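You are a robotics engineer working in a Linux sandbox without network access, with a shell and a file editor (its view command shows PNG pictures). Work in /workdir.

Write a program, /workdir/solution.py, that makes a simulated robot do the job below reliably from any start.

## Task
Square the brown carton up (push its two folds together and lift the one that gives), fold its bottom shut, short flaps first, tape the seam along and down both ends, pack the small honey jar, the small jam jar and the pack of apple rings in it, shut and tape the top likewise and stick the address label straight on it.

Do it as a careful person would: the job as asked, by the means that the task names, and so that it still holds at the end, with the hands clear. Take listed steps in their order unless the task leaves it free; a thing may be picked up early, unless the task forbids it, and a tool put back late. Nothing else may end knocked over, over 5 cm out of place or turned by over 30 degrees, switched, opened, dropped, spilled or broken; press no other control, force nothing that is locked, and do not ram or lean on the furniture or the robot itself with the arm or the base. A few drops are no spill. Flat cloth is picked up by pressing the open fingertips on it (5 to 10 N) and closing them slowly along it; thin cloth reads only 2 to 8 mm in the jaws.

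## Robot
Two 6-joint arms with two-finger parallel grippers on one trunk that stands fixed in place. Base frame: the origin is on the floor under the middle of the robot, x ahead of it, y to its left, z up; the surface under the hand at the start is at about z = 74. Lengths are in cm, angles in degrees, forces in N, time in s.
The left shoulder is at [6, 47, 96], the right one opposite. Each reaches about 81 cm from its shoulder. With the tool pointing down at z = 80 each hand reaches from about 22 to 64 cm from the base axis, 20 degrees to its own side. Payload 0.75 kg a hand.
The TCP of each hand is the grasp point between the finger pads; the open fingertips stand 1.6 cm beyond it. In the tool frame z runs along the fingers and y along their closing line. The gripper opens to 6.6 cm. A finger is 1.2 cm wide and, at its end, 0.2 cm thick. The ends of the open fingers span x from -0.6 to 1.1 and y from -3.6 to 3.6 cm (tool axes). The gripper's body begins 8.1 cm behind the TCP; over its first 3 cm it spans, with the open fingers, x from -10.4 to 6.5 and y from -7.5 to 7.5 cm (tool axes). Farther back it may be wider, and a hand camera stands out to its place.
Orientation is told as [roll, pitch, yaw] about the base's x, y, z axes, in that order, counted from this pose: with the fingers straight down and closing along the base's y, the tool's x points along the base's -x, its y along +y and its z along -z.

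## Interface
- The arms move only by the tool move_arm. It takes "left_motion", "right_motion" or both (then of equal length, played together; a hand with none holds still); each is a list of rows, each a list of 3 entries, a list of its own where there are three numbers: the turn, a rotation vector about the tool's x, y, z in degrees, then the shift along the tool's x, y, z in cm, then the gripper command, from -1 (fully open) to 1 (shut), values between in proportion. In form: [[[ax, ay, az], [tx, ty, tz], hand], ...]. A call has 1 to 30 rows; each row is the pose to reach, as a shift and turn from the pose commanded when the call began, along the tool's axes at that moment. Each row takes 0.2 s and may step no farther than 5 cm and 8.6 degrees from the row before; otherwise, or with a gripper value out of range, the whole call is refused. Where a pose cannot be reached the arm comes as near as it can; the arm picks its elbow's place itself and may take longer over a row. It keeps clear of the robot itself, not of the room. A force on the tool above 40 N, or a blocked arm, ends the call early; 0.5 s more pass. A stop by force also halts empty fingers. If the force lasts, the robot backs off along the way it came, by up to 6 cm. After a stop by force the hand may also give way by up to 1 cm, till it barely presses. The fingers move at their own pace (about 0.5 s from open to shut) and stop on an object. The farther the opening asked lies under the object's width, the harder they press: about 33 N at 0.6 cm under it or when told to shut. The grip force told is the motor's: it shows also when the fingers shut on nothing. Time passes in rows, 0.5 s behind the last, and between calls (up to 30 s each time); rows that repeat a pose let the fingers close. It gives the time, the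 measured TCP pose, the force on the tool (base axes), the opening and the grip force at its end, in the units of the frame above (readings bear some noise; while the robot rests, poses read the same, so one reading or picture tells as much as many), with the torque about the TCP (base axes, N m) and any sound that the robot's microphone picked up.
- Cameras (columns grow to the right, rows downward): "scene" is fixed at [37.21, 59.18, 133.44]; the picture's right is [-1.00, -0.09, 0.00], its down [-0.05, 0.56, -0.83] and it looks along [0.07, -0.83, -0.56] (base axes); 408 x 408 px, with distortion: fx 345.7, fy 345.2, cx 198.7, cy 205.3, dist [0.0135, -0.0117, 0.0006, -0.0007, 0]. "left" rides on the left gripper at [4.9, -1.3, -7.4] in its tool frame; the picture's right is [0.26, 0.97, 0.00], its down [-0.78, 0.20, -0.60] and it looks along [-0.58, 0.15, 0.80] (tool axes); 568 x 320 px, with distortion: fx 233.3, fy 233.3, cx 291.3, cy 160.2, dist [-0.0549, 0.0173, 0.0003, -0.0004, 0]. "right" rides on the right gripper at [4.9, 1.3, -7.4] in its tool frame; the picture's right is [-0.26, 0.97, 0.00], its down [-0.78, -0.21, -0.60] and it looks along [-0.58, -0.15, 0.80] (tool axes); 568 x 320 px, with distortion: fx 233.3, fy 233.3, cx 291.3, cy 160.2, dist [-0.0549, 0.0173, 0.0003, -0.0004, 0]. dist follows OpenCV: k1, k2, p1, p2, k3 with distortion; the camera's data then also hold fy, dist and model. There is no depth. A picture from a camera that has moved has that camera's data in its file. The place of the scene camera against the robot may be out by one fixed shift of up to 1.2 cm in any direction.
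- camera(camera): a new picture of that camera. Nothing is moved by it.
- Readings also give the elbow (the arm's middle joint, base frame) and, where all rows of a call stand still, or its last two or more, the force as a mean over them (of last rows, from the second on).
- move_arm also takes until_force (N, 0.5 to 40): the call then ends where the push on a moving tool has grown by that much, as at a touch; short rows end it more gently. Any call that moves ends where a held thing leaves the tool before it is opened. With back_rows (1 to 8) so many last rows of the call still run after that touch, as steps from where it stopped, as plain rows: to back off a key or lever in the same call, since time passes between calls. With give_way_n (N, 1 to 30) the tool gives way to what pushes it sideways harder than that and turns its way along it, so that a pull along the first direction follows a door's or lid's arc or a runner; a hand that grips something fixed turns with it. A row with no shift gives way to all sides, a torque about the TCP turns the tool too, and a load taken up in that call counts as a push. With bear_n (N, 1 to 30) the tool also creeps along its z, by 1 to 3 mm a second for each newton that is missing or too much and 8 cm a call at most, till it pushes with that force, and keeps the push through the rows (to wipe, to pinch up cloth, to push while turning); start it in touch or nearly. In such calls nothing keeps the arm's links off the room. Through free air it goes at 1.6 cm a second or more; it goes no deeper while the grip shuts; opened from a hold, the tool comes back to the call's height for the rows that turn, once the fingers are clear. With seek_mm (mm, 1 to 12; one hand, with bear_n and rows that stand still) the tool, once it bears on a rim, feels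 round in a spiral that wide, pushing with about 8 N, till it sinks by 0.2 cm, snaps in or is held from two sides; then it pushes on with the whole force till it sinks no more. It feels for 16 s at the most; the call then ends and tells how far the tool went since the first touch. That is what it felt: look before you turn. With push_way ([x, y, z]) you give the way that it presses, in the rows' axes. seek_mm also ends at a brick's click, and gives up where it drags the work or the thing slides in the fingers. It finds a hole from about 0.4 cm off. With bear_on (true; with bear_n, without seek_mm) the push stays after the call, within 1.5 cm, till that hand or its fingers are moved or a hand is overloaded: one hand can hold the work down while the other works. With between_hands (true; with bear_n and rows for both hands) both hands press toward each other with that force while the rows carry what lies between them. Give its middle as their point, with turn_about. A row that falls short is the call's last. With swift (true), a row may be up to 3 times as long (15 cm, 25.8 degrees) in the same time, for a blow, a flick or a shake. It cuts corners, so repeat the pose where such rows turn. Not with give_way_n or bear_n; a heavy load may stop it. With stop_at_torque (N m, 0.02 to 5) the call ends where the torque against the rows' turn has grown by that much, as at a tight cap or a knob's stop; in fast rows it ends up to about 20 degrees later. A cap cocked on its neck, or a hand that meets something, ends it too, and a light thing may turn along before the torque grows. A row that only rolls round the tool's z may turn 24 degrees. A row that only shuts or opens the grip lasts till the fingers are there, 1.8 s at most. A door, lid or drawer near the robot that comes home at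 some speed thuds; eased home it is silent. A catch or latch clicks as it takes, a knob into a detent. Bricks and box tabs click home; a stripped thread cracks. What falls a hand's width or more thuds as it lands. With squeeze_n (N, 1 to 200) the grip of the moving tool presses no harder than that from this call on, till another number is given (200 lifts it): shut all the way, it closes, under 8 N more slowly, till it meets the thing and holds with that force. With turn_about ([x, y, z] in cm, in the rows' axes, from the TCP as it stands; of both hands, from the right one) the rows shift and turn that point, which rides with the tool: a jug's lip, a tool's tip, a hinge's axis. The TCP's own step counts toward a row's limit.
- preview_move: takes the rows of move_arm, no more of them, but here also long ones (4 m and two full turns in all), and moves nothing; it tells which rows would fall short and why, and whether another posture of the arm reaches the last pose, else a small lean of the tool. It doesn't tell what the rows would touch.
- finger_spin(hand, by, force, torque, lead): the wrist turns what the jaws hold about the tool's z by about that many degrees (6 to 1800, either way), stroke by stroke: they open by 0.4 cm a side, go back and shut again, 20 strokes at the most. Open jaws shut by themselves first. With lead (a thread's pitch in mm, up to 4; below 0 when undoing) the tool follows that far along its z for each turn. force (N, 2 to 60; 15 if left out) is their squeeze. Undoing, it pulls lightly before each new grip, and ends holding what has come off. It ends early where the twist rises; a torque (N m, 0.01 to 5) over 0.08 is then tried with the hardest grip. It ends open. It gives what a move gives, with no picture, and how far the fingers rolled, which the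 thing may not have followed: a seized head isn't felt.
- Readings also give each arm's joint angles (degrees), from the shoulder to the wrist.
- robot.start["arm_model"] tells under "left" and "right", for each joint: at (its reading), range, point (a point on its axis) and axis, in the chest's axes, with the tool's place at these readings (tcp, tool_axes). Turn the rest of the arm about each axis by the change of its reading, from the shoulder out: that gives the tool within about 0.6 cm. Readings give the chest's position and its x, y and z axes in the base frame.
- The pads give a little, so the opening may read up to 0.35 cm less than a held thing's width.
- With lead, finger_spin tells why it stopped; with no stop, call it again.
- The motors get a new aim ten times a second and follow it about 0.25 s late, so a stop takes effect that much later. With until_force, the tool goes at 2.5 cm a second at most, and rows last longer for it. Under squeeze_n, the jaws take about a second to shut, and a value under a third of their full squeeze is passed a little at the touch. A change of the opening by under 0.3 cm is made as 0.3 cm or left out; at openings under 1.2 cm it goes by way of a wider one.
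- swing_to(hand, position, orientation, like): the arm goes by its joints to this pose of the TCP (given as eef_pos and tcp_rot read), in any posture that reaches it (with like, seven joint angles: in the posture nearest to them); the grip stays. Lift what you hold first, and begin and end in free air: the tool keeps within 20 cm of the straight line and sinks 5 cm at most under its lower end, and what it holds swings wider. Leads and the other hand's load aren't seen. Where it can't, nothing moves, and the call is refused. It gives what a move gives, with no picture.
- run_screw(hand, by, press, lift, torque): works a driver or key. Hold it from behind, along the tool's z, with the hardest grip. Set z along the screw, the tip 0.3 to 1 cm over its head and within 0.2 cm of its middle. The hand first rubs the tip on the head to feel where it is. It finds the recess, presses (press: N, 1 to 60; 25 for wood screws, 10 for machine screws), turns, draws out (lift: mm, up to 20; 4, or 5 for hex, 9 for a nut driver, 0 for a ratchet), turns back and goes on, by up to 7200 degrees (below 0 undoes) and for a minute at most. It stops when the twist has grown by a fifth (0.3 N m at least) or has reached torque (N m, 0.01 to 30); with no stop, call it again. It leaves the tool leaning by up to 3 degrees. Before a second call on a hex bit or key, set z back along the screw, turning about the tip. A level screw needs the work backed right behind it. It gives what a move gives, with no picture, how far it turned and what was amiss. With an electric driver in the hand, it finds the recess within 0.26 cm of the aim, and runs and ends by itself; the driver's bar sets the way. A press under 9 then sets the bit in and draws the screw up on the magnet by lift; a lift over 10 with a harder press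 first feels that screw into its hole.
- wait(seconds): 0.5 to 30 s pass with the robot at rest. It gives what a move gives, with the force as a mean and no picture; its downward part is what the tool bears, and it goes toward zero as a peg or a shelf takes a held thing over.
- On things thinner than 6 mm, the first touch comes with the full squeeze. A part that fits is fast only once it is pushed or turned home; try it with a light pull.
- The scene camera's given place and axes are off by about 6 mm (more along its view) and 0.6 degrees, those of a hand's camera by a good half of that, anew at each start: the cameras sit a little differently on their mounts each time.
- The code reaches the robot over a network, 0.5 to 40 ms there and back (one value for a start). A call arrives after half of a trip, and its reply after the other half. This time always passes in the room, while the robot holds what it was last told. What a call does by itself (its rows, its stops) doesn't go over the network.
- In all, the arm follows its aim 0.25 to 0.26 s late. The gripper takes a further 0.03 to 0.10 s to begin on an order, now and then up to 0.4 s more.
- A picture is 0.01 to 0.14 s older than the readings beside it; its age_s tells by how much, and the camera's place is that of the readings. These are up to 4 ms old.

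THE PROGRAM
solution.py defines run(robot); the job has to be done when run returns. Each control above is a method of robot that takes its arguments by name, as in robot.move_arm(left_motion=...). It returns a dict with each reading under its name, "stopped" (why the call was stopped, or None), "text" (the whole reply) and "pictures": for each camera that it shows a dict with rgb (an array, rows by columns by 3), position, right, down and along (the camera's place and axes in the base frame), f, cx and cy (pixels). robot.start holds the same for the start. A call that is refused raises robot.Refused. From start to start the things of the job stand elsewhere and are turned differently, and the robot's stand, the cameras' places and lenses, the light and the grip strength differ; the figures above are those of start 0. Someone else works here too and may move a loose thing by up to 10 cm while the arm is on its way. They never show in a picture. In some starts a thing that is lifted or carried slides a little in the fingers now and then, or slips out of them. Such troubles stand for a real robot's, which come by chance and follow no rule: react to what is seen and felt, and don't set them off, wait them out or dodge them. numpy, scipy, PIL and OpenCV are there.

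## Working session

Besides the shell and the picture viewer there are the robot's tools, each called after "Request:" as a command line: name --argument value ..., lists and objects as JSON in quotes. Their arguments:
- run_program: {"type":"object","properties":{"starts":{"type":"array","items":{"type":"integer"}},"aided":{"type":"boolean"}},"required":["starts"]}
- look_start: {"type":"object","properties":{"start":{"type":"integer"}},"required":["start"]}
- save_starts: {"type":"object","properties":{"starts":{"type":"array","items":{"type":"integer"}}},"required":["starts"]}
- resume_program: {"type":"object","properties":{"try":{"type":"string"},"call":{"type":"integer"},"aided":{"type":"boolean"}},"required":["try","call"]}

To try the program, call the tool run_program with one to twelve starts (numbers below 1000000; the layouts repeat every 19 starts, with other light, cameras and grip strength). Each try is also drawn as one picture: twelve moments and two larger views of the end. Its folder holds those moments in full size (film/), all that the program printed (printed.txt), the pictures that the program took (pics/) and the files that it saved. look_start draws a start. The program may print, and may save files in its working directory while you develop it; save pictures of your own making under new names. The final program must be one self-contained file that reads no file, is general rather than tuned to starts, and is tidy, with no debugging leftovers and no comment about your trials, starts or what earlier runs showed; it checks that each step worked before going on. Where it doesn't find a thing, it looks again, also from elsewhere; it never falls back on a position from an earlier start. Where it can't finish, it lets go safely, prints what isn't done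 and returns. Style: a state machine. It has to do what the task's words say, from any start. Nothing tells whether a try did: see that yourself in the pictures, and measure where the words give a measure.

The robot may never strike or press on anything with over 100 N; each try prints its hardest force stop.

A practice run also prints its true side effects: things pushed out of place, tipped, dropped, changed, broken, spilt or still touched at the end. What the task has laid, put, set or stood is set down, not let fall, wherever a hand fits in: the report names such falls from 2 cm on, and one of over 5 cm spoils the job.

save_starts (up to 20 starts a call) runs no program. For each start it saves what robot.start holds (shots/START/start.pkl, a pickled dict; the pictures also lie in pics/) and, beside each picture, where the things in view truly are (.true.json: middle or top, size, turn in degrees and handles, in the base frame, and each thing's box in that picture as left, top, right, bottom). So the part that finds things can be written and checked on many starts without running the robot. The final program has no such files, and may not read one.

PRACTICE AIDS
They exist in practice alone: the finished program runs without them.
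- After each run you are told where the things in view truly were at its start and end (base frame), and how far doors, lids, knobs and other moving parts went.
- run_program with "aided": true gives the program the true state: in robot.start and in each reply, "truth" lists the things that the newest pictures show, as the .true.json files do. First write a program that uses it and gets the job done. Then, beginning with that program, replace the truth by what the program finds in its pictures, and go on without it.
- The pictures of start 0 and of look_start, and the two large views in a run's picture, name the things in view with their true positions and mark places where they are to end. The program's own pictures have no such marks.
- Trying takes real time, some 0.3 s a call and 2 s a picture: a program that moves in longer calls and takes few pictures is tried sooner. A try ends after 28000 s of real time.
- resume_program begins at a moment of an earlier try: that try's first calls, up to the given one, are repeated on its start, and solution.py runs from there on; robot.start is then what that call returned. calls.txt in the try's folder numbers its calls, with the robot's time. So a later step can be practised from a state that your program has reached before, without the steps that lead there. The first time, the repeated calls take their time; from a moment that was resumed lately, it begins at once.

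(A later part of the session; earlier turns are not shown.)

Request:
run_program --starts '[300,301,302,303,304,305,306,307,308,309,310,311]' --aided false

```text
start 300: the program ran to its end; ended at 1449 s after 948 calls; force stops 0; side effects: none; picture: runs/083_start300/film.png
truly, at the start (base frame, cm): brown carton middle [40.4, -7.7, 74.2], turned -78.0 degrees; small honey jar middle [31.3, 22.5, 78.2], turned 41.0 degrees; brown carton inside top [36.3, -8.6, 81.3], turned -78.0 degrees; small jam jar middle [36.1, 17.0, 78.2], turned 41.0 degrees; pack of apple rings middle [41.0, 11.4, 78.3], turned 41.0 degrees; address label middle [52.4, 13.3, 81.5], turned -80.0 degrees; brown carton left bottom flap middle [31.9, -6.4, 74.8], turned to 0.0 degrees (shut 90.0, open 0.0); brown carton front bottom flap middle [32.2, -9.5, 74.2], turned to 0.0 degrees (shut 90.0, open 0.0); brown carton back bottom flap middle [35.1, -23.2, 75.1], turned to 0.0 degrees (shut 90.0, open 0.0); farm goods board middle [36.1, 17.0, 74.4], turned 41.0 degrees; brown carton left wall middle [39.8, -4.8, 74.8], turned to 2.0 degrees (shut 90.0, open 0.0); brown carton back wall middle [43.3, -21.4, 75.1], turned to 178.0 degrees (shut 90.0, open 0.0); brown carton right bottom flap middle [36.2, -26.0, 74.4], turned to -0.0 degrees (shut 90.0, open 0.0); brown carton right wall middle [44.0, -24.4, 74.4], turned to 2.0 degrees (shut 90.0, open 0.0); label feeder middle [55.9, 13.9, 77.7], turned -80.0 degrees; brown carton left top flap middle [47.6, -3.1, 74.8], turned to 0.0 degrees (shut 90.0, open 0.0)
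truly, at the end (base frame, cm): brown carton middle [44.8, -13.1, 79.0], turned -49.0 degrees; address label middle [41.7, -15.6, 84.0], turned -137.0 degrees; label feeder middle [55.9, 13.9, 77.7], turned -80.0 degrees; farm goods board middle [36.1, 17.0, 74.4], turned 41.0 degrees; brown carton left top flap middle [35.1, -12.9, 83.4], turned to 90.0 degrees (shut 90.0, open 0.0); brown carton front top flap middle [42.1, -15.5, 83.8], turned to 90.3 degrees (shut 90.0, open 0.0); brown carton left wall middle [32.7, -10.2, 79.0], turned to 89.6 degrees (shut 90.0, open 0.0); brown carton right top flap middle [43.8, -22.8, 83.4], turned to 90.0 degrees (shut 90.0, open 0.0); brown carton back top flap middle [36.7, -20.3, 83.8], turned to 90.2 degrees (shut 90.0, open 0.0); red tape gun middle [40.8, -46.5, 76.9], turned 17.0 degrees; brown carton right wall middle [46.1, -25.5, 79.0], turned to 89.6 degrees (shut 90.0, open 0.0)
truly, parts that move: brown carton left bottom flap turns from 90 (shut) to 0 (open) degrees: 0 at the start, -0.2 to 100.6 on the way, 89.7 at the end; brown carton front bottom flap turns from 90 (shut) to 0 (open) degrees: 0 at the start, 0 to 90.4 on the way, 90 at the end; brown carton back bottom flap turns from 90 (shut) to 0 (open) degrees: 0 at the start, -1.5 to 90.4 on the way, 90 at the end; brown carton left wall turns from 90 (shut) to 0 (open) degrees: 2 at the start, 2 to 135 on the way, 89.6 at the end; brown carton back wall turns from 90 (shut) to 0 (open) degrees: 178 at the start, 45 to 178 on the way, 90.4 at the end; brown carton right bottom flap turns from 90 (shut) to 0 (open) degrees: -0 at the start, -0.1 to 104 on the way, 89.7 at the end; brown carton right wall turns from 90 (shut) to 0 (open) degrees: 2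 at the start, 2 to 135 on the way, 89.6 at the end; brown carton left top flap turns from 90 (shut) to 0 (open) degrees: 0 at the start, -1.5 to 102.1 on the way, 90 at the end
The label lies 1 degrees off the seam's direction.

start 301: the program ran to its end; ended at 1265 s after 809 calls; force stops 1, the hardest at 41 N; side effects: none; picture: runs/083_start301/film.png
truly, at the start (base frame, cm): brown carton middle [45.5, -17.1, 74.2], turned -91.0 degrees; small honey jar middle [36.3, 13.1, 78.2], turned -11.0 degrees; brown carton inside top [41.3, -17.1, 81.3], turned -91.0 degrees; small jam jar middle [34.9, 5.9, 78.2], turned -11.0 degrees; pack of apple rings middle [33.4, -1.3, 78.3], turned -11.0 degrees; address label middle [49.5, 7.3, 81.5], turned -78.0 degrees; brown carton front bottom flap middle [37.2, -17.0, 74.2], turned to 0.0 degrees (shut 90.0, open 0.0); brown carton left bottom flap middle [37.6, -14.0, 74.8], turned to 0.0 degrees (shut 90.0, open 0.0); farm goods board middle [34.9, 5.9, 74.4], turned -11.0 degrees; brown carton back bottom flap middle [37.0, -31.0, 75.1], turned to 0.0 degrees (shut 90.0, open 0.0); brown carton left wall middle [45.6, -14.1, 74.8], turned to 2.0 degrees (shut 90.0, open 0.0); brown carton back wall middle [45.3, -31.1, 75.1], turned to 178.0 degrees (shut 90.0, open 0.0); label feeder middle [52.9, 8.0, 77.7], turned -78.0 degrees; brown carton left top flap middle [53.6, -14.2, 74.8], turned to 0.0 degrees (shut 90.0, open 0.0); brown carton front top flap middle [53.9, -17.3, 74.2], turned to 0.0 degrees (shut 90.0, open 0.0); brown carton back top flap middle [53.7, -31.2, 75.1], turned to 0.0 degrees (shut 90.0, open 0.0)
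truly, at the end (base frame, cm): brown carton middle [42.7, -15.2, 79.0], turned -46.0 degrees; address label middle [39.9, -18.1, 84.0], turned -134.0 degrees; red tape gun middle [44.3, -53.4, 76.9], turned 16.0 degrees; brown carton right top flap middle [42.3, -25.0, 83.4], turned to 90.0 degrees (shut 90.0, open 0.0); label feeder middle [52.9, 8.0, 77.7], turned -78.0 degrees; brown carton right wall middle [44.8, -27.5, 79.0], turned to 89.6 degrees (shut 90.0, open 0.0); farm goods board middle [34.9, 5.9, 74.4], turned -11.0 degrees; brown carton back top flap middle [35.1, -22.8, 83.8], turned to 90.2 degrees (shut 90.0, open 0.0); brown carton back wall middle [32.5, -25.3, 79.0], turned to 90.4 degrees (shut 90.0, open 0.0); brown carton front top flap middle [40.2, -17.7, 83.8], turned to 90.3 degrees (shut 90.0, open 0.0); brown carton left top flap middle [33.0, -15.5, 83.4], turned to 90.0 degrees (shut 90.0, open 0.0); brown carton left wall middle [30.5, -13.0, 79.0], turned to 89.6 degrees (shut 90.0, open 0.0); brown carton front bottom flap middle [40.2, -17.7, 74.2], turned to 90.0 degrees (shut 90.0, open 0.0)
truly, parts that move: brown carton front bottom flap turns from 90 (shut) to 0 (open) degrees: 0 at the start, -0.1 to 90.4 on the way, 90 at the end; brown carton left bottom flap turns from 90 (shut) to 0 (open) degrees: 0 at the start, 0 to 103.7 on the way, 89.8 at the end; brown carton back bottom flap turns from 90 (shut) to 0 (open) degrees: 0 at the start, -1.5 to 90.3 on the way, 90.1 at the end; brown carton left wall turns from 90 (shut) to 0 (open) degrees: 2 at the start, 2 to 135 on the way, 89.6 at the end; brown carton back wall turns from 90 (shut) to 0 (open) degrees: 178 at the start, 45 to 178 on the way, 90.4 at the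 end; brown carton left top flap turns from 90 (shut) to 0 (open) degrees: 0 at the start, -1.3 to 102.6 on the way, 90 at the end; brown carton front top flap turns from 90 (shut) to 0 (open) degrees: 0 at the start, -0.5 to 90.3 on the way, 90.3 at the end; brown carton back top flap turns from 90 (shut) to 0 (open) degrees: 0 at the start, -0.5 to 90.4 on the way, 90.2 at the end
take_stock: not found: pack of apple rings
The label lies 1 degrees off the seam's direction.

start 302: the program ran to its end; ended at 1196 s after 777 calls; force stops 2, the hardest at 44 N; side effects: none; picture: runs/083_start302/film.png
truly, at the start (base frame, cm): brown carton middle [49.9, -20.8, 74.2], turned -85.0 degrees; small honey jar middle [44.7, 1.9, 78.2], turned -174.0 degrees; brown carton inside top [45.7, -21.2, 81.3], turned -85.0 degrees; small jam jar middle [44.0, 9.2, 78.2], turned -174.0 degrees; pack of apple rings middle [43.3, 16.6, 78.3], turned -174.0 degrees; address label middle [60.8, 9.0, 81.5], turned -95.0 degrees; farm goods board middle [44.0, 9.2, 74.4], turned -174.0 degrees; brown carton left bottom flap middle [41.7, -18.6, 74.8], turned to 0.0 degrees (shut 90.0, open 0.0); brown carton front bottom flap middle [41.6, -21.6, 74.2], turned to 0.0 degrees (shut 90.0, open 0.0); brown carton back bottom flap middle [42.9, -35.5, 75.1], turned to 0.0 degrees (shut 90.0, open 0.0); brown carton left wall middle [49.6, -17.8, 74.8], turned to 2.0 degrees (shut 90.0, open 0.0); brown carton back wall middle [51.2, -34.8, 75.1], turned to 178.0 degrees (shut 90.0, open 0.0); brown carton left top flap middle [57.6, -17.1, 74.8], turned to 0.0 degrees (shut 90.0, open 0.0); brown carton front top flap middle [58.2, -20.0, 74.2], turned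 to 0.0 degrees (shut 90.0, open 0.0); label feeder middle [64.3, 8.7, 77.7], turned -95.0 degrees; brown carton back top flap middle [59.6, -34.0, 75.1], turned to 0.0 degrees (shut 90.0, open 0.0)
truly, at the end (base frame, cm): brown carton middle [45.3, -13.0, 79.0], turned -49.0 degrees; address label middle [42.2, -15.7, 84.0], turned -139.0 degrees; brown carton right top flap middle [44.3, -22.8, 83.4], turned to 90.0 degrees (shut 90.0, open 0.0); brown carton back top flap middle [37.2, -20.2, 83.8], turned to 90.2 degrees (shut 90.0, open 0.0); brown carton right wall middle [46.6, -25.4, 79.0], turned to 89.7 degrees (shut 90.0, open 0.0); brown carton back wall middle [34.5, -22.5, 79.0], turned to 90.3 degrees (shut 90.0, open 0.0); red tape gun middle [48.5, -51.9, 76.9], turned 7.0 degrees; brown carton front top flap middle [42.6, -15.4, 83.8], turned to 90.3 degrees (shut 90.0, open 0.0); farm goods board middle [44.0, 9.2, 74.4], turned -175.0 degrees; brown carton left top flap middle [35.6, -12.8, 83.4], turned to 90.0 degrees (shut 90.0, open 0.0); label feeder middle [64.3, 8.7, 77.7], turned -95.0 degrees; brown carton left wall middle [33.2, -10.1, 79.0], turned to 89.7 degrees (shut 90.0, open 0.0)
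truly, parts that move: brown carton left bottom flap turns from 90 (shut) to 0 (open) degrees: 0 at the start, 0 to 102.8 on the way, 89.8 at the end; brown carton front bottom flap turns from 90 (shut) to 0 (open) degrees: 0 at the start, 0 to 90.4 on the way, 90 at the end; brown carton back bottom flap turns from 90 (shut) to 0 (open) degrees: 0 at the start, -1.5 to 90.3 on the way, 90 at the end; brown carton left wall turns from 90 (shut) to 0 (open) degrees: 2 at the start, 2 to 135 on the way, 89.7 at the end; brown carton back wall turns from 90 (shut) to 0 (open) degrees: 178 at the start, 45 to 178 on the way, 90.3 at the end; brown carton left top flap turns from 90 (shut) to 0 (open) degrees: 0 at the start, -2.4 to 102.8 on the way, 90 at the end; brown carton front top flap turns from 90 (shut) to 0 (open) degrees: 0 at the start, -1.6 to 90.4 on the way, 90.3 at the end; brown carton back top flap turns from 90 (shut) to 0 (open) degrees: 0 at the start, -0.1 to 90.4 on the way, 90.2 at the end
The label lies 0 degrees off the seam's direction.

start 303: the program ran to its end; ended at 1605 s after 1110 calls; force stops 1, the hardest at 40 N; side effects: none; picture: runs/083_start303/film.png
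truly, at the start (base frame, cm): brown carton middle [45.4, -8.2, 74.2], turned -89.0 degrees; small honey jar middle [47.6, 20.8, 78.2], turned -74.0 degrees; brown carton inside top [41.2, -8.2, 81.3], turned -89.0 degrees; small jam jar middle [40.6, 18.8, 78.2], turned -74.0 degrees; pack of apple rings middle [33.5, 16.8, 78.3], turned -74.0 degrees; address label middle [57.8, 16.4, 81.5], turned -90.0 degrees; farm goods board middle [40.6, 18.8, 74.4], turned -74.0 degrees; brown carton left bottom flap middle [37.3, -5.3, 74.8], turned to 0.0 degrees (shut 90.0, open 0.0); brown carton front bottom flap middle [37.0, -8.3, 74.2], turned to 0.0 degrees (shut 90.0, open 0.0); brown carton back bottom flap middle [37.1, -22.3, 75.1], turned to 0.0 degrees (shut 90.0, open 0.0); brown carton left wall middle [45.3, -5.2, 74.8], turned to 2.0 degrees (shut 90.0, open 0.0); brown carton right bottom flap middle [37.5, -25.3, 74.4], turned to -0.0 degrees (shut 90.0, open 0.0); brown carton back wall middle [45.5, -22.2, 75.1], turned to 178.0 degrees (shut 90.0, open 0.0); brown carton right wall middle [45.5, -25.2, 74.4], turned to 2.0 degrees (shut 90.0, open 0.0); brown carton left top flap middle [53.3, -5.1, 74.8], turned to 0.0 degrees (shut 90.0, open 0.0); label feeder middle [61.3, 16.4, 77.7], turned -90.0 degrees
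truly, at the end (base frame, cm): brown carton middle [45.3, -13.3, 79.0], turned -49.0 degrees; address label middle [42.3, -16.0, 84.0], turned -139.0 degrees; farm goods board middle [40.6, 18.8, 74.4], turned -74.0 degrees; label feeder middle [61.3, 16.4, 77.7], turned -90.0 degrees; brown carton left top flap middle [35.6, -13.0, 83.4], turned to 89.9 degrees (shut 90.0, open 0.0); brown carton front top flap middle [42.7, -15.6, 83.8], turned to 90.3 degrees (shut 90.0, open 0.0); brown carton left wall middle [33.3, -10.4, 79.0], turned to 89.7 degrees (shut 90.0, open 0.0); brown carton back top flap middle [37.2, -20.4, 83.8], turned to 90.2 degrees (shut 90.0, open 0.0); brown carton right top flap middle [44.3, -23.0, 83.4], turned to 89.9 degrees (shut 90.0, open 0.0)
truly, parts that move: brown carton left bottom flap turns from 90 (shut) to 0 (open) degrees: 0 at the start, -0.1 to 101.2 on the way, 89.7 at the end; brown carton front bottom flap turns from 90 (shut) to 0 (open) degrees: 0 at the start, 0 to 90.3 on the way, 90 at the end; brown carton back bottom flap turns from 90 (shut) to 0 (open) degrees: 0 at the start, -1.5 to 90.3 on the way, 90.1 at the end; brown carton left wall turns from 90 (shut) to 0 (open) degrees: 2 at the start, 2 to 135 on the way, 89.7 at the end; brown carton right bottom flap turns from 90 (shut) to 0 (open) degrees: -0 at the start, -0 to 104.1 on the way, 89.7 at the end; brown carton back wall turns from 90 (shut) to 0 (open) degrees: 178 at the start, 45 to 178 on the way, 90.3 at the end; brown carton right wall turns from 90 (shut) to 0 (open) degrees: 2 at the start, 2 to 135 on the way, 89.7 at the end; brown carton left top flap turns from 90 (shut) to 0 (open) degrees: 0 at the start, -1.2 to 100.4 on the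 way, 89.9 at the end
take_stock: not found: pack of apple rings
take_stock: not found: pack of apple rings
take_stock: not found: pack of apple rings
The label lies 0 degrees off the seam's direction.

start 304: the program ran to its end; ended at 1298 s after 795 calls; force stops 0; side effects: none; picture: runs/083_start304/film.png
truly, at the start (base frame, cm): brown carton middle [49.7, -12.4, 74.2], turned -120.0 degrees; small honey jar middle [46.4, 12.6, 78.2], turned -84.0 degrees; brown carton inside top [46.1, -10.3, 81.3], turned -120.0 degrees; small jam jar middle [39.1, 11.8, 78.2], turned -84.0 degrees; pack of apple rings middle [31.8, 11.1, 78.3], turned -84.0 degrees; address label middle [58.0, 11.1, 81.5], turned -87.0 degrees; brown carton back bottom flap middle [35.5, -20.3, 75.1], turned to 0.0 degrees (shut 90.0, open 0.0); brown carton front bottom flap middle [42.5, -8.2, 74.2], turned to 0.0 degrees (shut 90.0, open 0.0); brown carton left bottom flap middle [44.3, -5.8, 74.8], turned to 0.0 degrees (shut 90.0, open 0.0); brown carton back wall middle [42.8, -24.5, 75.1], turned to 178.0 degrees (shut 90.0, open 0.0); brown carton left wall middle [51.2, -9.8, 74.8], turned to 2.0 degrees (shut 90.0, open 0.0); farm goods board middle [39.1, 11.8, 74.4], turned -84.0 degrees; brown carton back top flap middle [50.0, -28.7, 75.1], turned to 0.0 degrees (shut 90.0, open 0.0)
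truly, at the end (base frame, cm): brown carton middle [44.9, -13.4, 79.0], turned -49.0 degrees; address label middle [41.8, -16.1, 84.0], turned -139.0 degrees; brown carton right top flap middle [43.7, -23.2, 83.4], turned to 90.0 degrees (shut 90.0, open 0.0); brown carton back top flap middle [36.7, -20.5, 83.8], turned to 90.2 degrees (shut 90.0, open 0.0); red tape gun middle [44.2, -47.9, 76.9], turned 7.0 degrees; brown carton right wall middle [46.0, -25.9, 79.0], turned to 89.6 degrees (shut 90.0, open 0.0); brown carton back wall middle [34.0, -22.8, 79.0], turned to 90.4 degrees (shut 90.0, open 0.0); brown carton front top flap middle [42.2, -15.8, 83.8], turned to 90.3 degrees (shut 90.0, open 0.0); brown carton left top flap middle [35.1, -13.1, 83.4], turned to 90.0 degrees (shut 90.0, open 0.0); label feeder middle [61.5, 11.3, 77.7], turned -87.0 degrees; brown carton left wall middle [32.8, -10.4, 79.0], turned to 89.6 degrees (shut 90.0, open 0.0); farm goods board middle [39.1, 11.9, 74.4], turned -84.0 degrees
truly, parts that move: brown carton back bottom flap turns from 90 (shut) to 0 (open) degrees: 0 at the start, -1.5 to 90.4 on the way, 90.2 at the end; brown carton front bottom flap turns from 90 (shut) to 0 (open) degrees: 0 at the start, 0 to 90.4 on the way, 90.2 at the end; brown carton left bottom flap turns from 90 (shut) to 0 (open) degrees: 0 at the start, -0.1 to 100.4 on the way, 89.8 at the end; brown carton back wall turns from 90 (shut) to 0 (open) degrees: 178 at the start, 45 to 178 on the way, 90.4 at the end; brown carton left wall turns from 90 (shut) to 0 (open) degrees: 2 at the start, 2 to 135 on the way, 89.6 at the end; brown carton back top flap turns from 90 (shut) to 0 (open) degrees: 0 at the start, -0.5 to 90.4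 on the way, 90.2 at the end; brown carton front top flap turns from 90 (shut) to 0 (open) degrees: 0 at the start, -0.9 to 90.4 on the way, 90.3 at the end; brown carton left top flap turns from 90 (shut) to 0 (open) degrees: 0 at the start, -2.7 to 100.1 on the way, 90 at the end
check_tape: the tape is incomplete
The label lies 1 degrees off the seam's direction.

start 305: the program ran to its end; ended at 1220 s after 791 calls; force stops 1, the hardest at 45 N; side effects: none; picture: runs/083_start305/film.png
truly, at the start (base frame, cm): brown carton middle [49.2, -13.9, 74.2], turned -112.0 degrees; small honey jar middle [34.6, 4.4, 78.2], turned -168.0 degrees; brown carton inside top [45.3, -12.3, 81.3], turned -112.0 degrees; small jam jar middle [33.1, 11.5, 78.2], turned -168.0 degrees; pack of apple rings middle [31.5, 18.7, 78.3], turned -168.0 degrees; address label middle [53.9, 9.0, 81.5], turned -63.0 degrees; farm goods board middle [33.1, 11.5, 74.4], turned -168.0 degrees; brown carton back bottom flap middle [36.2, -23.7, 75.1], turned to 0.0 degrees (shut 90.0, open 0.0); brown carton front bottom flap middle [41.5, -10.7, 74.2], turned to 0.0 degrees (shut 90.0, open 0.0); brown carton left bottom flap middle [43.0, -8.1, 74.8], turned to 0.0 degrees (shut 90.0, open 0.0); brown carton back wall middle [43.9, -26.8, 75.1], turned to 178.0 degrees (shut 90.0, open 0.0); brown carton left wall middle [50.4, -11.1, 74.8], turned to 2.0 degrees (shut 90.0, open 0.0); label feeder middle [57.0, 10.6, 77.7], turned -63.0 degrees
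truly, at the end (base frame, cm): brown carton middle [45.2, -13.3, 79.0], turned -49.0 degrees; address label middle [42.2, -16.0, 84.0], turned -138.0 degrees; brown carton right top flap middle [44.2, -23.0, 83.4], turned to 90.0 degrees (shut 90.0, open 0.0); brown carton back top flap middle [37.1, -20.5, 83.8], turned to 90.2 degrees (shut 90.0, open 0.0); red tape gun middle [44.2, -46.3, 76.9], turned 3.0 degrees; brown carton right wall middle [46.6, -25.7, 79.0], turned to 89.7 degrees (shut 90.0, open 0.0); brown carton back wall middle [34.5, -22.8, 79.0], turned to 90.3 degrees (shut 90.0, open 0.0); brown carton front top flap middle [42.6, -15.7, 83.8], turned to 90.3 degrees (shut 90.0, open 0.0); brown carton left top flap middle [35.5, -13.1, 83.4], turned to 90.0 degrees (shut 90.0, open 0.0); brown carton left wall middle [33.1, -10.4, 79.0], turned to 89.7 degrees (shut 90.0, open 0.0); farm goods board middle [33.1, 11.5, 74.4], turned -168.0 degrees; label feeder middle [57.0, 10.6, 77.7], turned -63.0 degrees
truly, parts that move: brown carton back bottom flap turns from 90 (shut) to 0 (open) degrees: 0 at the start, -1.7 to 90.3 on the way, 90.1 at the end; brown carton front bottom flap turns from 90 (shut) to 0 (open) degrees: 0 at the start, 0 to 90.4 on the way, 90.2 at the end; brown carton left bottom flap turns from 90 (shut) to 0 (open) degrees: 0 at the start, -0.2 to 103.4 on the way, 89.8 at the end; brown carton back wall turns from 90 (shut) to 0 (open) degrees: 178 at the start, 45 to 178 on the way, 90.3 at the end; brown carton left wall turns from 90 (shut) to 0 (open) degrees: 2 at the start, 2 to 135 on the way, 89.7 at the end; brown carton back top flap turns from 90 (shut) to 0 (open) degrees: 0 at the start, -0.1 to 90.4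 on the way, 90.2 at the end; brown carton front top flap turns from 90 (shut) to 0 (open) degrees: 0 at the start, -1.5 to 90.4 on the way, 90.3 at the end; brown carton left top flap turns from 90 (shut) to 0 (open) degrees: 0 at the start, -1.6 to 103.2 on the way, 90 at the end
The label lies 0 degrees off the seam's direction.

start 306: the program ran to its end; ended at 1080 s after 676 calls; force stops 1, the hardest at 40 N; side effects: none; picture: runs/083_start306/film.png
truly, at the start (base frame, cm): small honey jar middle [46.8, 2.5, 78.2], turned -99.0 degrees; brown carton inside top [46.1, -19.0, 81.3], turned -117.0 degrees; small jam jar middle [39.6, 3.6, 78.2], turned -99.0 degrees; pack of apple rings middle [32.3, 4.8, 78.3], turned -99.0 degrees; address label middle [56.6, -0.8, 81.5], turned -88.0 degrees; farm goods board middle [39.6, 3.6, 74.4], turned -99.0 degrees; brown carton back wall middle [43.4, -33.4, 75.1], turned to 178.0 degrees (shut 90.0, open 0.0); brown carton back bottom flap middle [35.9, -29.5, 75.1], turned to 0.0 degrees (shut 90.0, open 0.0); brown carton back top flap middle [50.8, -37.2, 75.1], turned to 0.0 degrees (shut 90.0, open 0.0); brown carton front bottom flap middle [42.3, -17.1, 74.2], turned to 0.0 degrees (shut 90.0, open 0.0); brown carton left wall middle [51.2, -18.3, 74.8], turned to 2.0 degrees (shut 90.0, open 0.0); brown carton front top flap middle [57.2, -24.8, 74.2], turned to 0.0 degrees (shut 90.0, open 0.0); brown carton left bottom flap middle [44.1, -14.6, 74.8], turned to 0.0 degrees (shut 90.0, open 0.0); label feeder middle [60.1, -0.6, 77.7], turned -88.0 degrees; brown carton left top flap middle [58.3, -22.0, 74.8], turned to 0.0 degrees (shut 90.0, open 0.0); red tape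 gun middle [44.8, -60.4, 76.9], turned 21.0 degrees
truly, at the end (base frame, cm): brown carton middle [47.5, -13.2, 79.0], turned -53.0 degrees; address label middle [44.5, -15.4, 84.0], turned -143.0 degrees; brown carton right top flap middle [45.7, -22.9, 83.4], turned to 90.0 degrees (shut 90.0, open 0.0); brown carton back top flap middle [38.9, -19.8, 83.8], turned to 90.2 degrees (shut 90.0, open 0.0); brown carton right wall middle [47.8, -25.7, 79.0], turned to 89.5 degrees (shut 90.0, open 0.0); brown carton back wall middle [36.0, -21.9, 79.0], turned to 90.5 degrees (shut 90.0, open 0.0); brown carton front top flap middle [44.6, -15.4, 83.8], turned to 90.3 degrees (shut 90.0, open 0.0); farm goods board middle [39.6, 3.6, 74.4], turned -99.0 degrees; red tape gun middle [46.1, -60.0, 76.9], turned 22.0 degrees; brown carton left top flap middle [37.8, -12.3, 83.4], turned to 89.9 degrees (shut 90.0, open 0.0); brown carton left wall middle [35.6, -9.4, 79.0], turned to 89.5 degrees (shut 90.0, open 0.0); label feeder middle [60.1, -0.6, 77.7], turned -88.0 degrees
truly, parts that move: brown carton back wall turns from 90 (shut) to 0 (open) degrees: 178 at the start, 45 to 178 on the way, 90.5 at the end; brown carton back bottom flap turns from 90 (shut) to 0 (open) degrees: 0 at the start, -2.3 to 90.4 on the way, 90 at the end; brown carton back top flap turns from 90 (shut) to 0 (open) degrees: 0 at the start, -0.4 to 90.4 on the way, 90.2 at the end; brown carton front bottom flap turns from 90 (shut) to 0 (open) degrees: 0 at the start, -0.3 to 90.4 on the way, 90 at the end; brown carton left wall turns from 90 (shut) to 0 (open) degrees: 2 at the start, 2 to 135 on the way, 89.5 at the end; brown carton front top flap turns from 90 (shut) to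 0 (open) degrees: 0 at the start, -1.1 to 90.3 on the way, 90.3 at the end; brown carton left bottom flap turns from 90 (shut) to 0 (open) degrees: 0 at the start, -0.1 to 102 on the way, 89.8 at the end; brown carton left top flap turns from 90 (shut) to 0 (open) degrees: 0 at the start, -2.7 to 102.2 on the way, 89.9 at the end
The label lies 0 degrees off the seam's direction.

start 307: the program ran to its end; ended at 1824 s after 1266 calls; force stops 0; side effects: none; picture: runs/083_start307/film.png
truly, at the start (base frame, cm): brown carton middle [50.0, -8.1, 74.2], turned -93.0 degrees; small honey jar middle [30.9, 12.2, 78.2], turned 116.0 degrees; brown carton inside top [45.8, -7.8, 81.3], turned -93.0 degrees; small jam jar middle [37.4, 15.3, 78.2], turned 116.0 degrees; pack of apple rings middle [44.1, 18.5, 78.3], turned 116.0 degrees; address label middle [56.6, 13.9, 81.5], turned -65.0 degrees; farm goods board middle [37.4, 15.3, 74.4], turned 116.0 degrees; brown carton back bottom flap middle [40.8, -21.5, 75.1], turned to 0.0 degrees (shut 90.0, open 0.0); label feeder middle [59.7, 15.4, 77.7], turned -65.0 degrees; brown carton front bottom flap middle [41.7, -7.6, 74.2], turned to 0.0 degrees (shut 90.0, open 0.0); brown carton left bottom flap middle [42.2, -4.6, 74.8], turned to 0.0 degrees (shut 90.0, open 0.0); brown carton right bottom flap middle [41.0, -24.6, 74.4], turned to -0.0 degrees (shut 90.0, open 0.0); brown carton back wall middle [49.2, -22.0, 75.1], turned to 178.0 degrees (shut 90.0, open 0.0); brown carton left wall middle [50.2, -5.0, 74.8], turned to 2.0 degrees (shut 90.0, open 0.0); brown carton right wall middle [49.0, -25.0, 74.4], turned to 2.0 degrees (shut 90.0, open 0.0); brown carton back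 top flap middle [57.6, -22.5, 75.1], turned to 0.0 degrees (shut 90.0, open 0.0)
truly, at the end (base frame, cm): brown carton middle [45.7, -14.2, 79.0], turned -50.0 degrees; address label middle [42.5, -16.8, 84.0], turned -140.0 degrees; farm goods board middle [37.4, 15.3, 74.4], turned 116.0 degrees; label feeder middle [59.7, 15.4, 77.7], turned -65.0 degrees; brown carton left top flap middle [36.0, -13.7, 83.4], turned to 89.9 degrees (shut 90.0, open 0.0); brown carton left wall middle [33.7, -10.9, 79.0], turned to 89.6 degrees (shut 90.0, open 0.0); brown carton front top flap middle [43.0, -16.4, 83.8], turned to 90.3 degrees (shut 90.0, open 0.0); brown carton back top flap middle [37.5, -21.1, 83.8], turned to 90.2 degrees (shut 90.0, open 0.0); brown carton right top flap middle [44.4, -23.9, 83.4], turned to 89.9 degrees (shut 90.0, open 0.0); brown carton back wall middle [34.7, -23.4, 79.0], turned to 90.4 degrees (shut 90.0, open 0.0)
truly, parts that move: brown carton back bottom flap turns from 90 (shut) to 0 (open) degrees: 0 at the start, -1.5 to 90.4 on the way, 90.1 at the end; brown carton front bottom flap turns from 90 (shut) to 0 (open) degrees: 0 at the start, 0 to 90.4 on the way, 90 at the end; brown carton left bottom flap turns from 90 (shut) to 0 (open) degrees: 0 at the start, -0.1 to 102.3 on the way, 89.7 at the end; brown carton right bottom flap turns from 90 (shut) to 0 (open) degrees: -0 at the start, -0.2 to 103.9 on the way, 89.7 at the end; brown carton back wall turns from 90 (shut) to 0 (open) degrees: 178 at the start, 45 to 178 on the way, 90.4 at the end; brown carton left wall turns from 90 (shut) to 0 (open) degrees: 2 at the start, 2 to 135 on the way, 89.6 at the end; brown carton right wall turns from 90 (shut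) to 0 (open) degrees: 2 at the start, 2 to 135 on the way, 89.6 at the end; brown carton back top flap turns from 90 (shut) to 0 (open) degrees: 0 at the start, 0 to 90.4 on the way, 90.2 at the end
take_stock: not found: pack of apple rings
take_stock: not found: pack of apple rings
take_stock: not found: pack of apple rings
take_stock: not found: pack of apple rings
take_stock: not found: pack of apple rings
take_stock: not found: pack of apple rings
take_stock: not found: pack of apple rings
take_stock: not found: pack of apple rings
The label lies 0 degrees off the seam's direction.

start 308: the program ran to its end; ended at 1168 s after 736 calls; force stops 1, the hardest at 41 N; side effects: none; picture: runs/083_start308/film.png
truly, at the start (base frame, cm): small honey jar middle [41.3, 23.2, 78.2], turned 1.0 degrees; brown carton inside top [41.8, -6.5, 81.3], turned -80.0 degrees; small jam jar middle [41.4, 15.9, 78.2], turned 1.0 degrees; pack of apple rings middle [41.5, 8.5, 78.3], turned 1.0 degrees; address label middle [52.6, 16.1, 81.5], turned -87.0 degrees; brown carton front bottom flap middle [37.7, -7.1, 74.2], turned to 0.0 degrees (shut 90.0, open 0.0); brown carton left bottom flap middle [37.6, -4.1, 74.8], turned to 0.0 degrees (shut 90.0, open 0.0); brown carton back bottom flap middle [40.0, -20.9, 75.1], turned to 0.0 degrees (shut 90.0, open 0.0); brown carton left wall middle [45.5, -2.8, 74.8], turned to 2.0 degrees (shut 90.0, open 0.0); farm goods board middle [41.4, 15.9, 74.4], turned 1.0 degrees; brown carton back wall middle [48.3, -19.5, 75.1], turned to 178.0 degrees (shut 90.0, open 0.0); label feeder middle [56.1, 16.3, 77.7], turned -87.0 degrees; brown carton left top flap middle [53.3, -1.4, 74.8], turned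 to 0.0 degrees (shut 90.0, open 0.0); brown carton front top flap middle [54.2, -4.4, 74.2], turned to 0.0 degrees (shut 90.0, open 0.0); brown carton back top flap middle [56.6, -18.1, 75.1], turned to 0.0 degrees (shut 90.0, open 0.0); red tape gun middle [42.4, -37.7, 76.9], turned 19.0 degrees
truly, at the end (base frame, cm): brown carton middle [44.3, -12.9, 79.0], turned -49.0 degrees; address label middle [41.2, -15.6, 84.0], turned -138.0 degrees; brown carton right top flap middle [43.2, -22.7, 83.4], turned to 90.0 degrees (shut 90.0, open 0.0); red tape gun middle [42.4, -37.6, 76.9], turned 21.0 degrees; brown carton back top flap middle [36.2, -20.0, 83.8], turned to 90.2 degrees (shut 90.0, open 0.0); brown carton right wall middle [45.5, -25.4, 79.0], turned to 89.6 degrees (shut 90.0, open 0.0); farm goods board middle [41.4, 15.9, 74.4], turned 1.0 degrees; label feeder middle [56.1, 16.3, 77.7], turned -87.0 degrees; brown carton back wall middle [33.5, -22.4, 79.0], turned to 90.4 degrees (shut 90.0, open 0.0); brown carton front top flap middle [41.6, -15.3, 83.8], turned to 90.3 degrees (shut 90.0, open 0.0); brown carton left top flap middle [34.5, -12.6, 83.4], turned to 89.9 degrees (shut 90.0, open 0.0); brown carton left wall middle [32.2, -9.9, 79.0], turned to 89.6 degrees (shut 90.0, open 0.0); carton leaflet middle [76.7, -2.6, 87.3], turned -89.0 degrees
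truly, parts that move: brown carton front bottom flap turns from 90 (shut) to 0 (open) degrees: 0 at the start, 0 to 90.4 on the way, 90 at the end; brown carton left bottom flap turns from 90 (shut) to 0 (open) degrees: 0 at the start, -0.1 to 103.8 on the way, 89.8 at the end; brown carton back bottom flap turns from 90 (shut) to 0 (open) degrees: 0 at the start, -1.6 to 90.4 on the way, 90 at the end; brown carton left wall turns from 90 (shut) to 0 (open) degrees: 2 at the start, 2 to 135 on the way, 89.6 at the end; brown carton back wall turns from 90 (shut) to 0 (open) degrees: 178 at the start, 45 to 178 on the way, 90.4 at the end; brown carton left top flap turns from 90 (shut) to 0 (open) degrees: 0 at the start, -1.3 to 102.9 on the way, 89.9 at the end; brown carton front top flap turns from 90 (shut) to 0 (open) degrees: 0 at the start, -0.5 to 90.4 on the way, 90.3 at the end; brown carton back top flap turns from 90 (shut) to 0 (open) degrees: 0 at the start, -0.5 to 90.4 on the way, 90.2 at the end
The label lies 1 degrees off the seam's direction.

start 309: the program ran to its end; ended at 1315 s after 804 calls; force stops 1, the hardest at 44 N; side effects: none; picture: runs/083_start309/film.png
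truly, at the start (base frame, cm): small honey jar middle [51.8, 6.0, 78.2], turned -119.0 degrees; brown carton inside top [49.7, -19.4, 81.3], turned -92.0 degrees; small jam jar middle [45.4, 9.5, 78.2], turned -119.0 degrees; pack of apple rings middle [39.0, 13.1, 78.3], turned -119.0 degrees; address label middle [63.1, 9.8, 81.5], turned -111.0 degrees; farm goods board middle [45.4, 9.5, 74.4], turned -119.0 degrees; brown carton left bottom flap middle [46.0, -16.3, 74.8], turned to 0.0 degrees (shut 90.0, open 0.0); brown carton front bottom flap middle [45.5, -19.3, 74.2], turned to 0.0 degrees (shut 90.0, open 0.0); brown carton back bottom flap middle [45.1, -33.3, 75.1], turned to 0.0 degrees (shut 90.0, open 0.0); brown carton left wall middle [53.9, -16.5, 74.8], turned to 2.0 degrees (shut 90.0, open 0.0); brown carton right bottom flap middle [45.4, -36.3, 74.4], turned to -0.0 degrees (shut 90.0, open 0.0); brown carton back wall middle [53.5, -33.5, 75.1], turned to 178.0 degrees (shut 90.0, open 0.0); brown carton right wall middle [53.4, -36.6, 74.4], turned to 2.0 degrees (shut 90.0, open 0.0); brown carton left top flap middle [61.9, -16.8, 74.8], turned to 0.0 degrees (shut 90.0, open 0.0); brown carton front top flap middle [62.2, -19.8, 74.2], turned to 0.0 degrees (shut 90.0, open 0.0); brown carton back top flap middle [61.9, -33.8, 75.1], turned to 0.0 degrees (shut 90.0, open 0.0)
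truly, at the end (base frame, cm): brown carton middle [46.5, -13.8, 79.0], turned -48.0 degrees; address label middle [43.6, -16.4, 84.0], turned -136.0 degrees; farm goods board middle [45.5, 9.5, 74.4], turned -119.0 degrees; brown carton left top flap middle [36.8, -13.7, 83.4], turned to 89.9 degrees (shut 90.0, open 0.0); brown carton left wall middle [34.4, -11.1, 79.0], turned to 89.5 degrees (shut 90.0, open 0.0); brown carton front top flap middle [43.9, -16.2, 83.8], turned to 90.3 degrees (shut 90.0, open 0.0); label feeder middle [66.4, 8.6, 77.7], turned -111.0 degrees; brown carton right top flap middle [45.7, -23.5, 83.4], turned to 89.9 degrees (shut 90.0, open 0.0); brown carton back top flap middle [38.6, -21.1, 83.8], turned to 90.2 degrees (shut 90.0, open 0.0); brown carton right wall middle [48.1, -26.2, 79.0], turned to 89.5 degrees (shut 90.0, open 0.0); red tape gun middle [50.8, -53.8, 76.9], turned 2.0 degrees
truly, parts that move: brown carton left bottom flap turns from 90 (shut) to 0 (open) degrees: 0 at the start, 0 to 99.5 on the way, 89.7 at the end; brown carton front bottom flap turns from 90 (shut) to 0 (open) degrees: 0 at the start, -0.2 to 90.4 on the way, 90 at the end; brown carton back bottom flap turns from 90 (shut) to 0 (open) degrees: 0 at the start, -1.5 to 90.3 on the way, 90 at the end; brown carton left wall turns from 90 (shut) to 0 (open) degrees: 2 at the start, 2 to 135 on the way, 89.5 at the end; brown carton right bottom flap turns from 90 (shut) to 0 (open) degrees: -0 at the start, -0 to 102.5 on the way, 89.8 at the end; brown carton back wall turns from 90 (shut) to 0 (open) degrees: 178 at the start, 45 to 178 on the way, 90.5 at the end; brown carton right wall turns from 90 (shut) to 0 (open) degrees: 2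 at the start, 2 to 135 on the way, 89.5 at the end; brown carton left top flap turns from 90 (shut) to 0 (open) degrees: 0 at the start, -0.8 to 100.9 on the way, 89.9 at the end
check_tape: the tape is incomplete
The label lies 2 degrees off the seam's direction.

start 310: the program ran to its end; ended at 1212 s after 785 calls; force stops 0; side effects: none; picture: runs/083_start310/film.png
truly, at the start (base frame, cm): brown carton middle [45.3, -9.0, 74.2], turned -98.0 degrees; small honey jar middle [30.5, 23.9, 78.2], turned 7.0 degrees; brown carton inside top [41.1, -8.5, 81.3], turned -98.0 degrees; small jam jar middle [31.4, 16.7, 78.2], turned 7.0 degrees; pack of apple rings middle [32.3, 9.4, 78.3], turned 7.0 degrees; address label middle [57.7, 14.6, 81.5], turned -74.0 degrees; brown carton back bottom flap middle [35.1, -21.8, 75.1], turned to 0.0 degrees (shut 90.0, open 0.0); brown carton back wall middle [43.4, -22.9, 75.1], turned to 178.0 degrees (shut 90.0, open 0.0); brown carton front bottom flap middle [37.0, -7.9, 74.2], turned to 0.0 degrees (shut 90.0, open 0.0); brown carton left bottom flap middle [37.8, -5.0, 74.8], turned to 0.0 degrees (shut 90.0, open 0.0); brown carton left wall middle [45.7, -6.0, 74.8], turned to 2.0 degrees (shut 90.0, open 0.0); brown carton back top flap middle [51.7, -24.0, 75.1], turned to 0.0 degrees (shut 90.0, open 0.0); brown carton front top flap middle [53.6, -10.2, 74.2], turned to 0.0 degrees (shut 90.0, open 0.0); brown carton left top flap middle [53.6, -7.1, 74.8], turned to 0.0 degrees (shut 90.0, open 0.0); farm goods board middle [31.4, 16.7, 74.4], turned 7.0 degrees; label feeder middle [61.0, 15.5, 77.7], turned -74.0 degrees
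truly, at the end (base frame, cm): brown carton middle [44.5, -13.9, 79.0], turned -50.0 degrees; address label middle [41.5, -16.5, 84.0], turned -140.0 degrees; brown carton right top flap middle [43.2, -23.7, 83.4], turned to 90.0 degrees (shut 90.0, open 0.0); red tape gun middle [43.7, -43.6, 76.9], turned 8.0 degrees; brown carton back top flap middle [36.3, -20.9, 83.8], turned to 90.2 degrees (shut 90.0, open 0.0); brown carton right wall middle [45.5, -26.4, 79.0], turned to 89.7 degrees (shut 90.0, open 0.0); brown carton front top flap middle [41.8, -16.2, 83.8], turned to 90.3 degrees (shut 90.0, open 0.0); brown carton back wall middle [33.5, -23.1, 79.0], turned to 90.3 degrees (shut 90.0, open 0.0); brown carton left top flap middle [34.8, -13.4, 83.4], turned to 90.0 degrees (shut 90.0, open 0.0); brown carton left wall middle [32.5, -10.7, 79.0], turned to 89.7 degrees (shut 90.0, open 0.0)
truly, parts that move: brown carton back bottom flap turns from 90 (shut) to 0 (open) degrees: 0 at the start, -1.5 to 90.3 on the way, 90.1 at the end; brown carton back wall turns from 90 (shut) to 0 (open) degrees: 178 at the start, 45 to 178 on the way, 90.3 at the end; brown carton front bottom flap turns from 90 (shut) to 0 (open) degrees: 0 at the start, 0 to 90.4 on the way, 90.1 at the end; brown carton left bottom flap turns from 90 (shut) to 0 (open) degrees: 0 at the start, -0.2 to 102.5 on the way, 89.8 at the end; brown carton left wall turns from 90 (shut) to 0 (open) degrees: 2 at the start, 2 to 135 on the way, 89.7 at the end; brown carton back top flap turns from 90 (shut) to 0 (open) degrees: 0 at the start, -0.8 to 90.4 on the way, 90.2 at the end; brown carton front top flap turns from 90 (shut) to 0 (open) degrees: 0 at the start, -1 to 90.3 on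 the way, 90.3 at the end; brown carton left top flap turns from 90 (shut) to 0 (open) degrees: 0 at the start, -2.2 to 100.9 on the way, 90 at the end
The label lies 0 degrees off the seam's direction.

start 311: the program ran to its end; ended at 1478 s after 881 calls; force stops 0; side effects: none; picture: runs/083_start311/film.png
truly, at the start (base frame, cm): brown carton middle [50.6, -15.6, 74.2], turned -70.0 degrees; small honey jar middle [45.4, 9.5, 78.2], turned -89.0 degrees; brown carton inside top [46.7, -17.1, 81.3], turned -70.0 degrees; small jam jar middle [38.1, 9.4, 78.2], turned -89.0 degrees; pack of apple rings middle [30.7, 9.3, 78.3], turned -89.0 degrees; address label middle [57.6, 8.6, 81.5], turned -89.0 degrees; farm goods board middle [38.1, 9.4, 74.4], turned -89.0 degrees; brown carton left bottom flap middle [42.1, -15.6, 74.8], turned to 0.0 degrees (shut 90.0, open 0.0); brown carton front bottom flap middle [42.8, -18.5, 74.2], turned to 0.0 degrees (shut 90.0, open 0.0); label feeder middle [61.1, 8.6, 77.7], turned -89.0 degrees; brown carton back bottom flap middle [47.6, -31.6, 75.1], turned to 0.0 degrees (shut 90.0, open 0.0); brown carton left wall middle [49.6, -12.8, 74.8], turned to 2.0 degrees (shut 90.0, open 0.0); brown carton back wall middle [55.5, -28.7, 75.1], turned to 178.0 degrees (shut 90.0, open 0.0); brown carton left top flap middle [57.1, -10.0, 74.8], turned to 0.0 degrees (shut 90.0, open 0.0); brown carton front top flap middle [58.5, -12.7, 74.2], turned to 0.0 degrees (shut 90.0, open 0.0); brown carton back top flap middle [63.3, -25.8, 75.1], turned to 0.0 degrees (shut 90.0, open 0.0)
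truly, at the end (base frame, cm): brown carton middle [45.3, -13.3, 79.0], turned -51.0 degrees; address label middle [42.4, -15.8, 84.0], turned -140.0 degrees; farm goods board middle [38.1, 9.4, 74.4], turned -89.0 degrees; label feeder middle [61.1, 8.6, 77.7], turned -89.0 degrees; brown carton left top flap middle [35.6, -12.8, 83.4], turned to 89.9 degrees (shut 90.0, open 0.0); red tape gun middle [43.2, -55.4, 76.9], turned 9.0 degrees; brown carton left wall middle [33.3, -10.0, 79.0], turned to 89.5 degrees (shut 90.0, open 0.0); brown carton front top flap middle [42.6, -15.6, 83.8], turned to 90.3 degrees (shut 90.0, open 0.0); brown carton right top flap middle [43.9, -23.1, 83.4], turned to 89.9 degrees (shut 90.0, open 0.0); brown carton right wall middle [46.2, -25.8, 79.0], turned to 89.5 degrees (shut 90.0, open 0.0); brown carton back top flap middle [37.0, -20.2, 83.8], turned to 90.2 degrees (shut 90.0, open 0.0); brown carton back wall middle [34.2, -22.5, 79.0], turned to 90.5 degrees (shut 90.0, open 0.0)
truly, parts that move: brown carton left bottom flap turns from 90 (shut) to 0 (open) degrees: 0 at the start, -0.2 to 102.2 on the way, 89.7 at the end; brown carton front bottom flap turns from 90 (shut) to 0 (open) degrees: 0 at the start, 0 to 90.3 on the way, 90 at the end; brown carton back bottom flap turns from 90 (shut) to 0 (open) degrees: 0 at the start, -1.5 to 90.4 on the way, 90.1 at the end; brown carton left wall turns from 90 (shut) to 0 (open) degrees: 2 at the start, 2 to 135 on the way, 89.5 at the end; brown carton back wall turns from 90 (shut) to 0 (open) degrees: 178 at the start, 45 to 178 on the way, 90.5 at the end; brown carton left top flap turns from 90 (shut) to 0 (open) degrees: 0 at the start, -1.5 to 103.9 on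 the way, 89.9 at the end; brown carton front top flap turns from 90 (shut) to 0 (open) degrees: 0 at the start, -0.9 to 90.4 on the way, 90.3 at the end; brown carton back top flap turns from 90 (shut) to 0 (open) degrees: 0 at the start, 0 to 90.4 on the way, 90.2 at the end
check_tape: the tape is incomplete
check_tape: the tape is incomplete
The label lies 1 degrees off the seam's direction.
```

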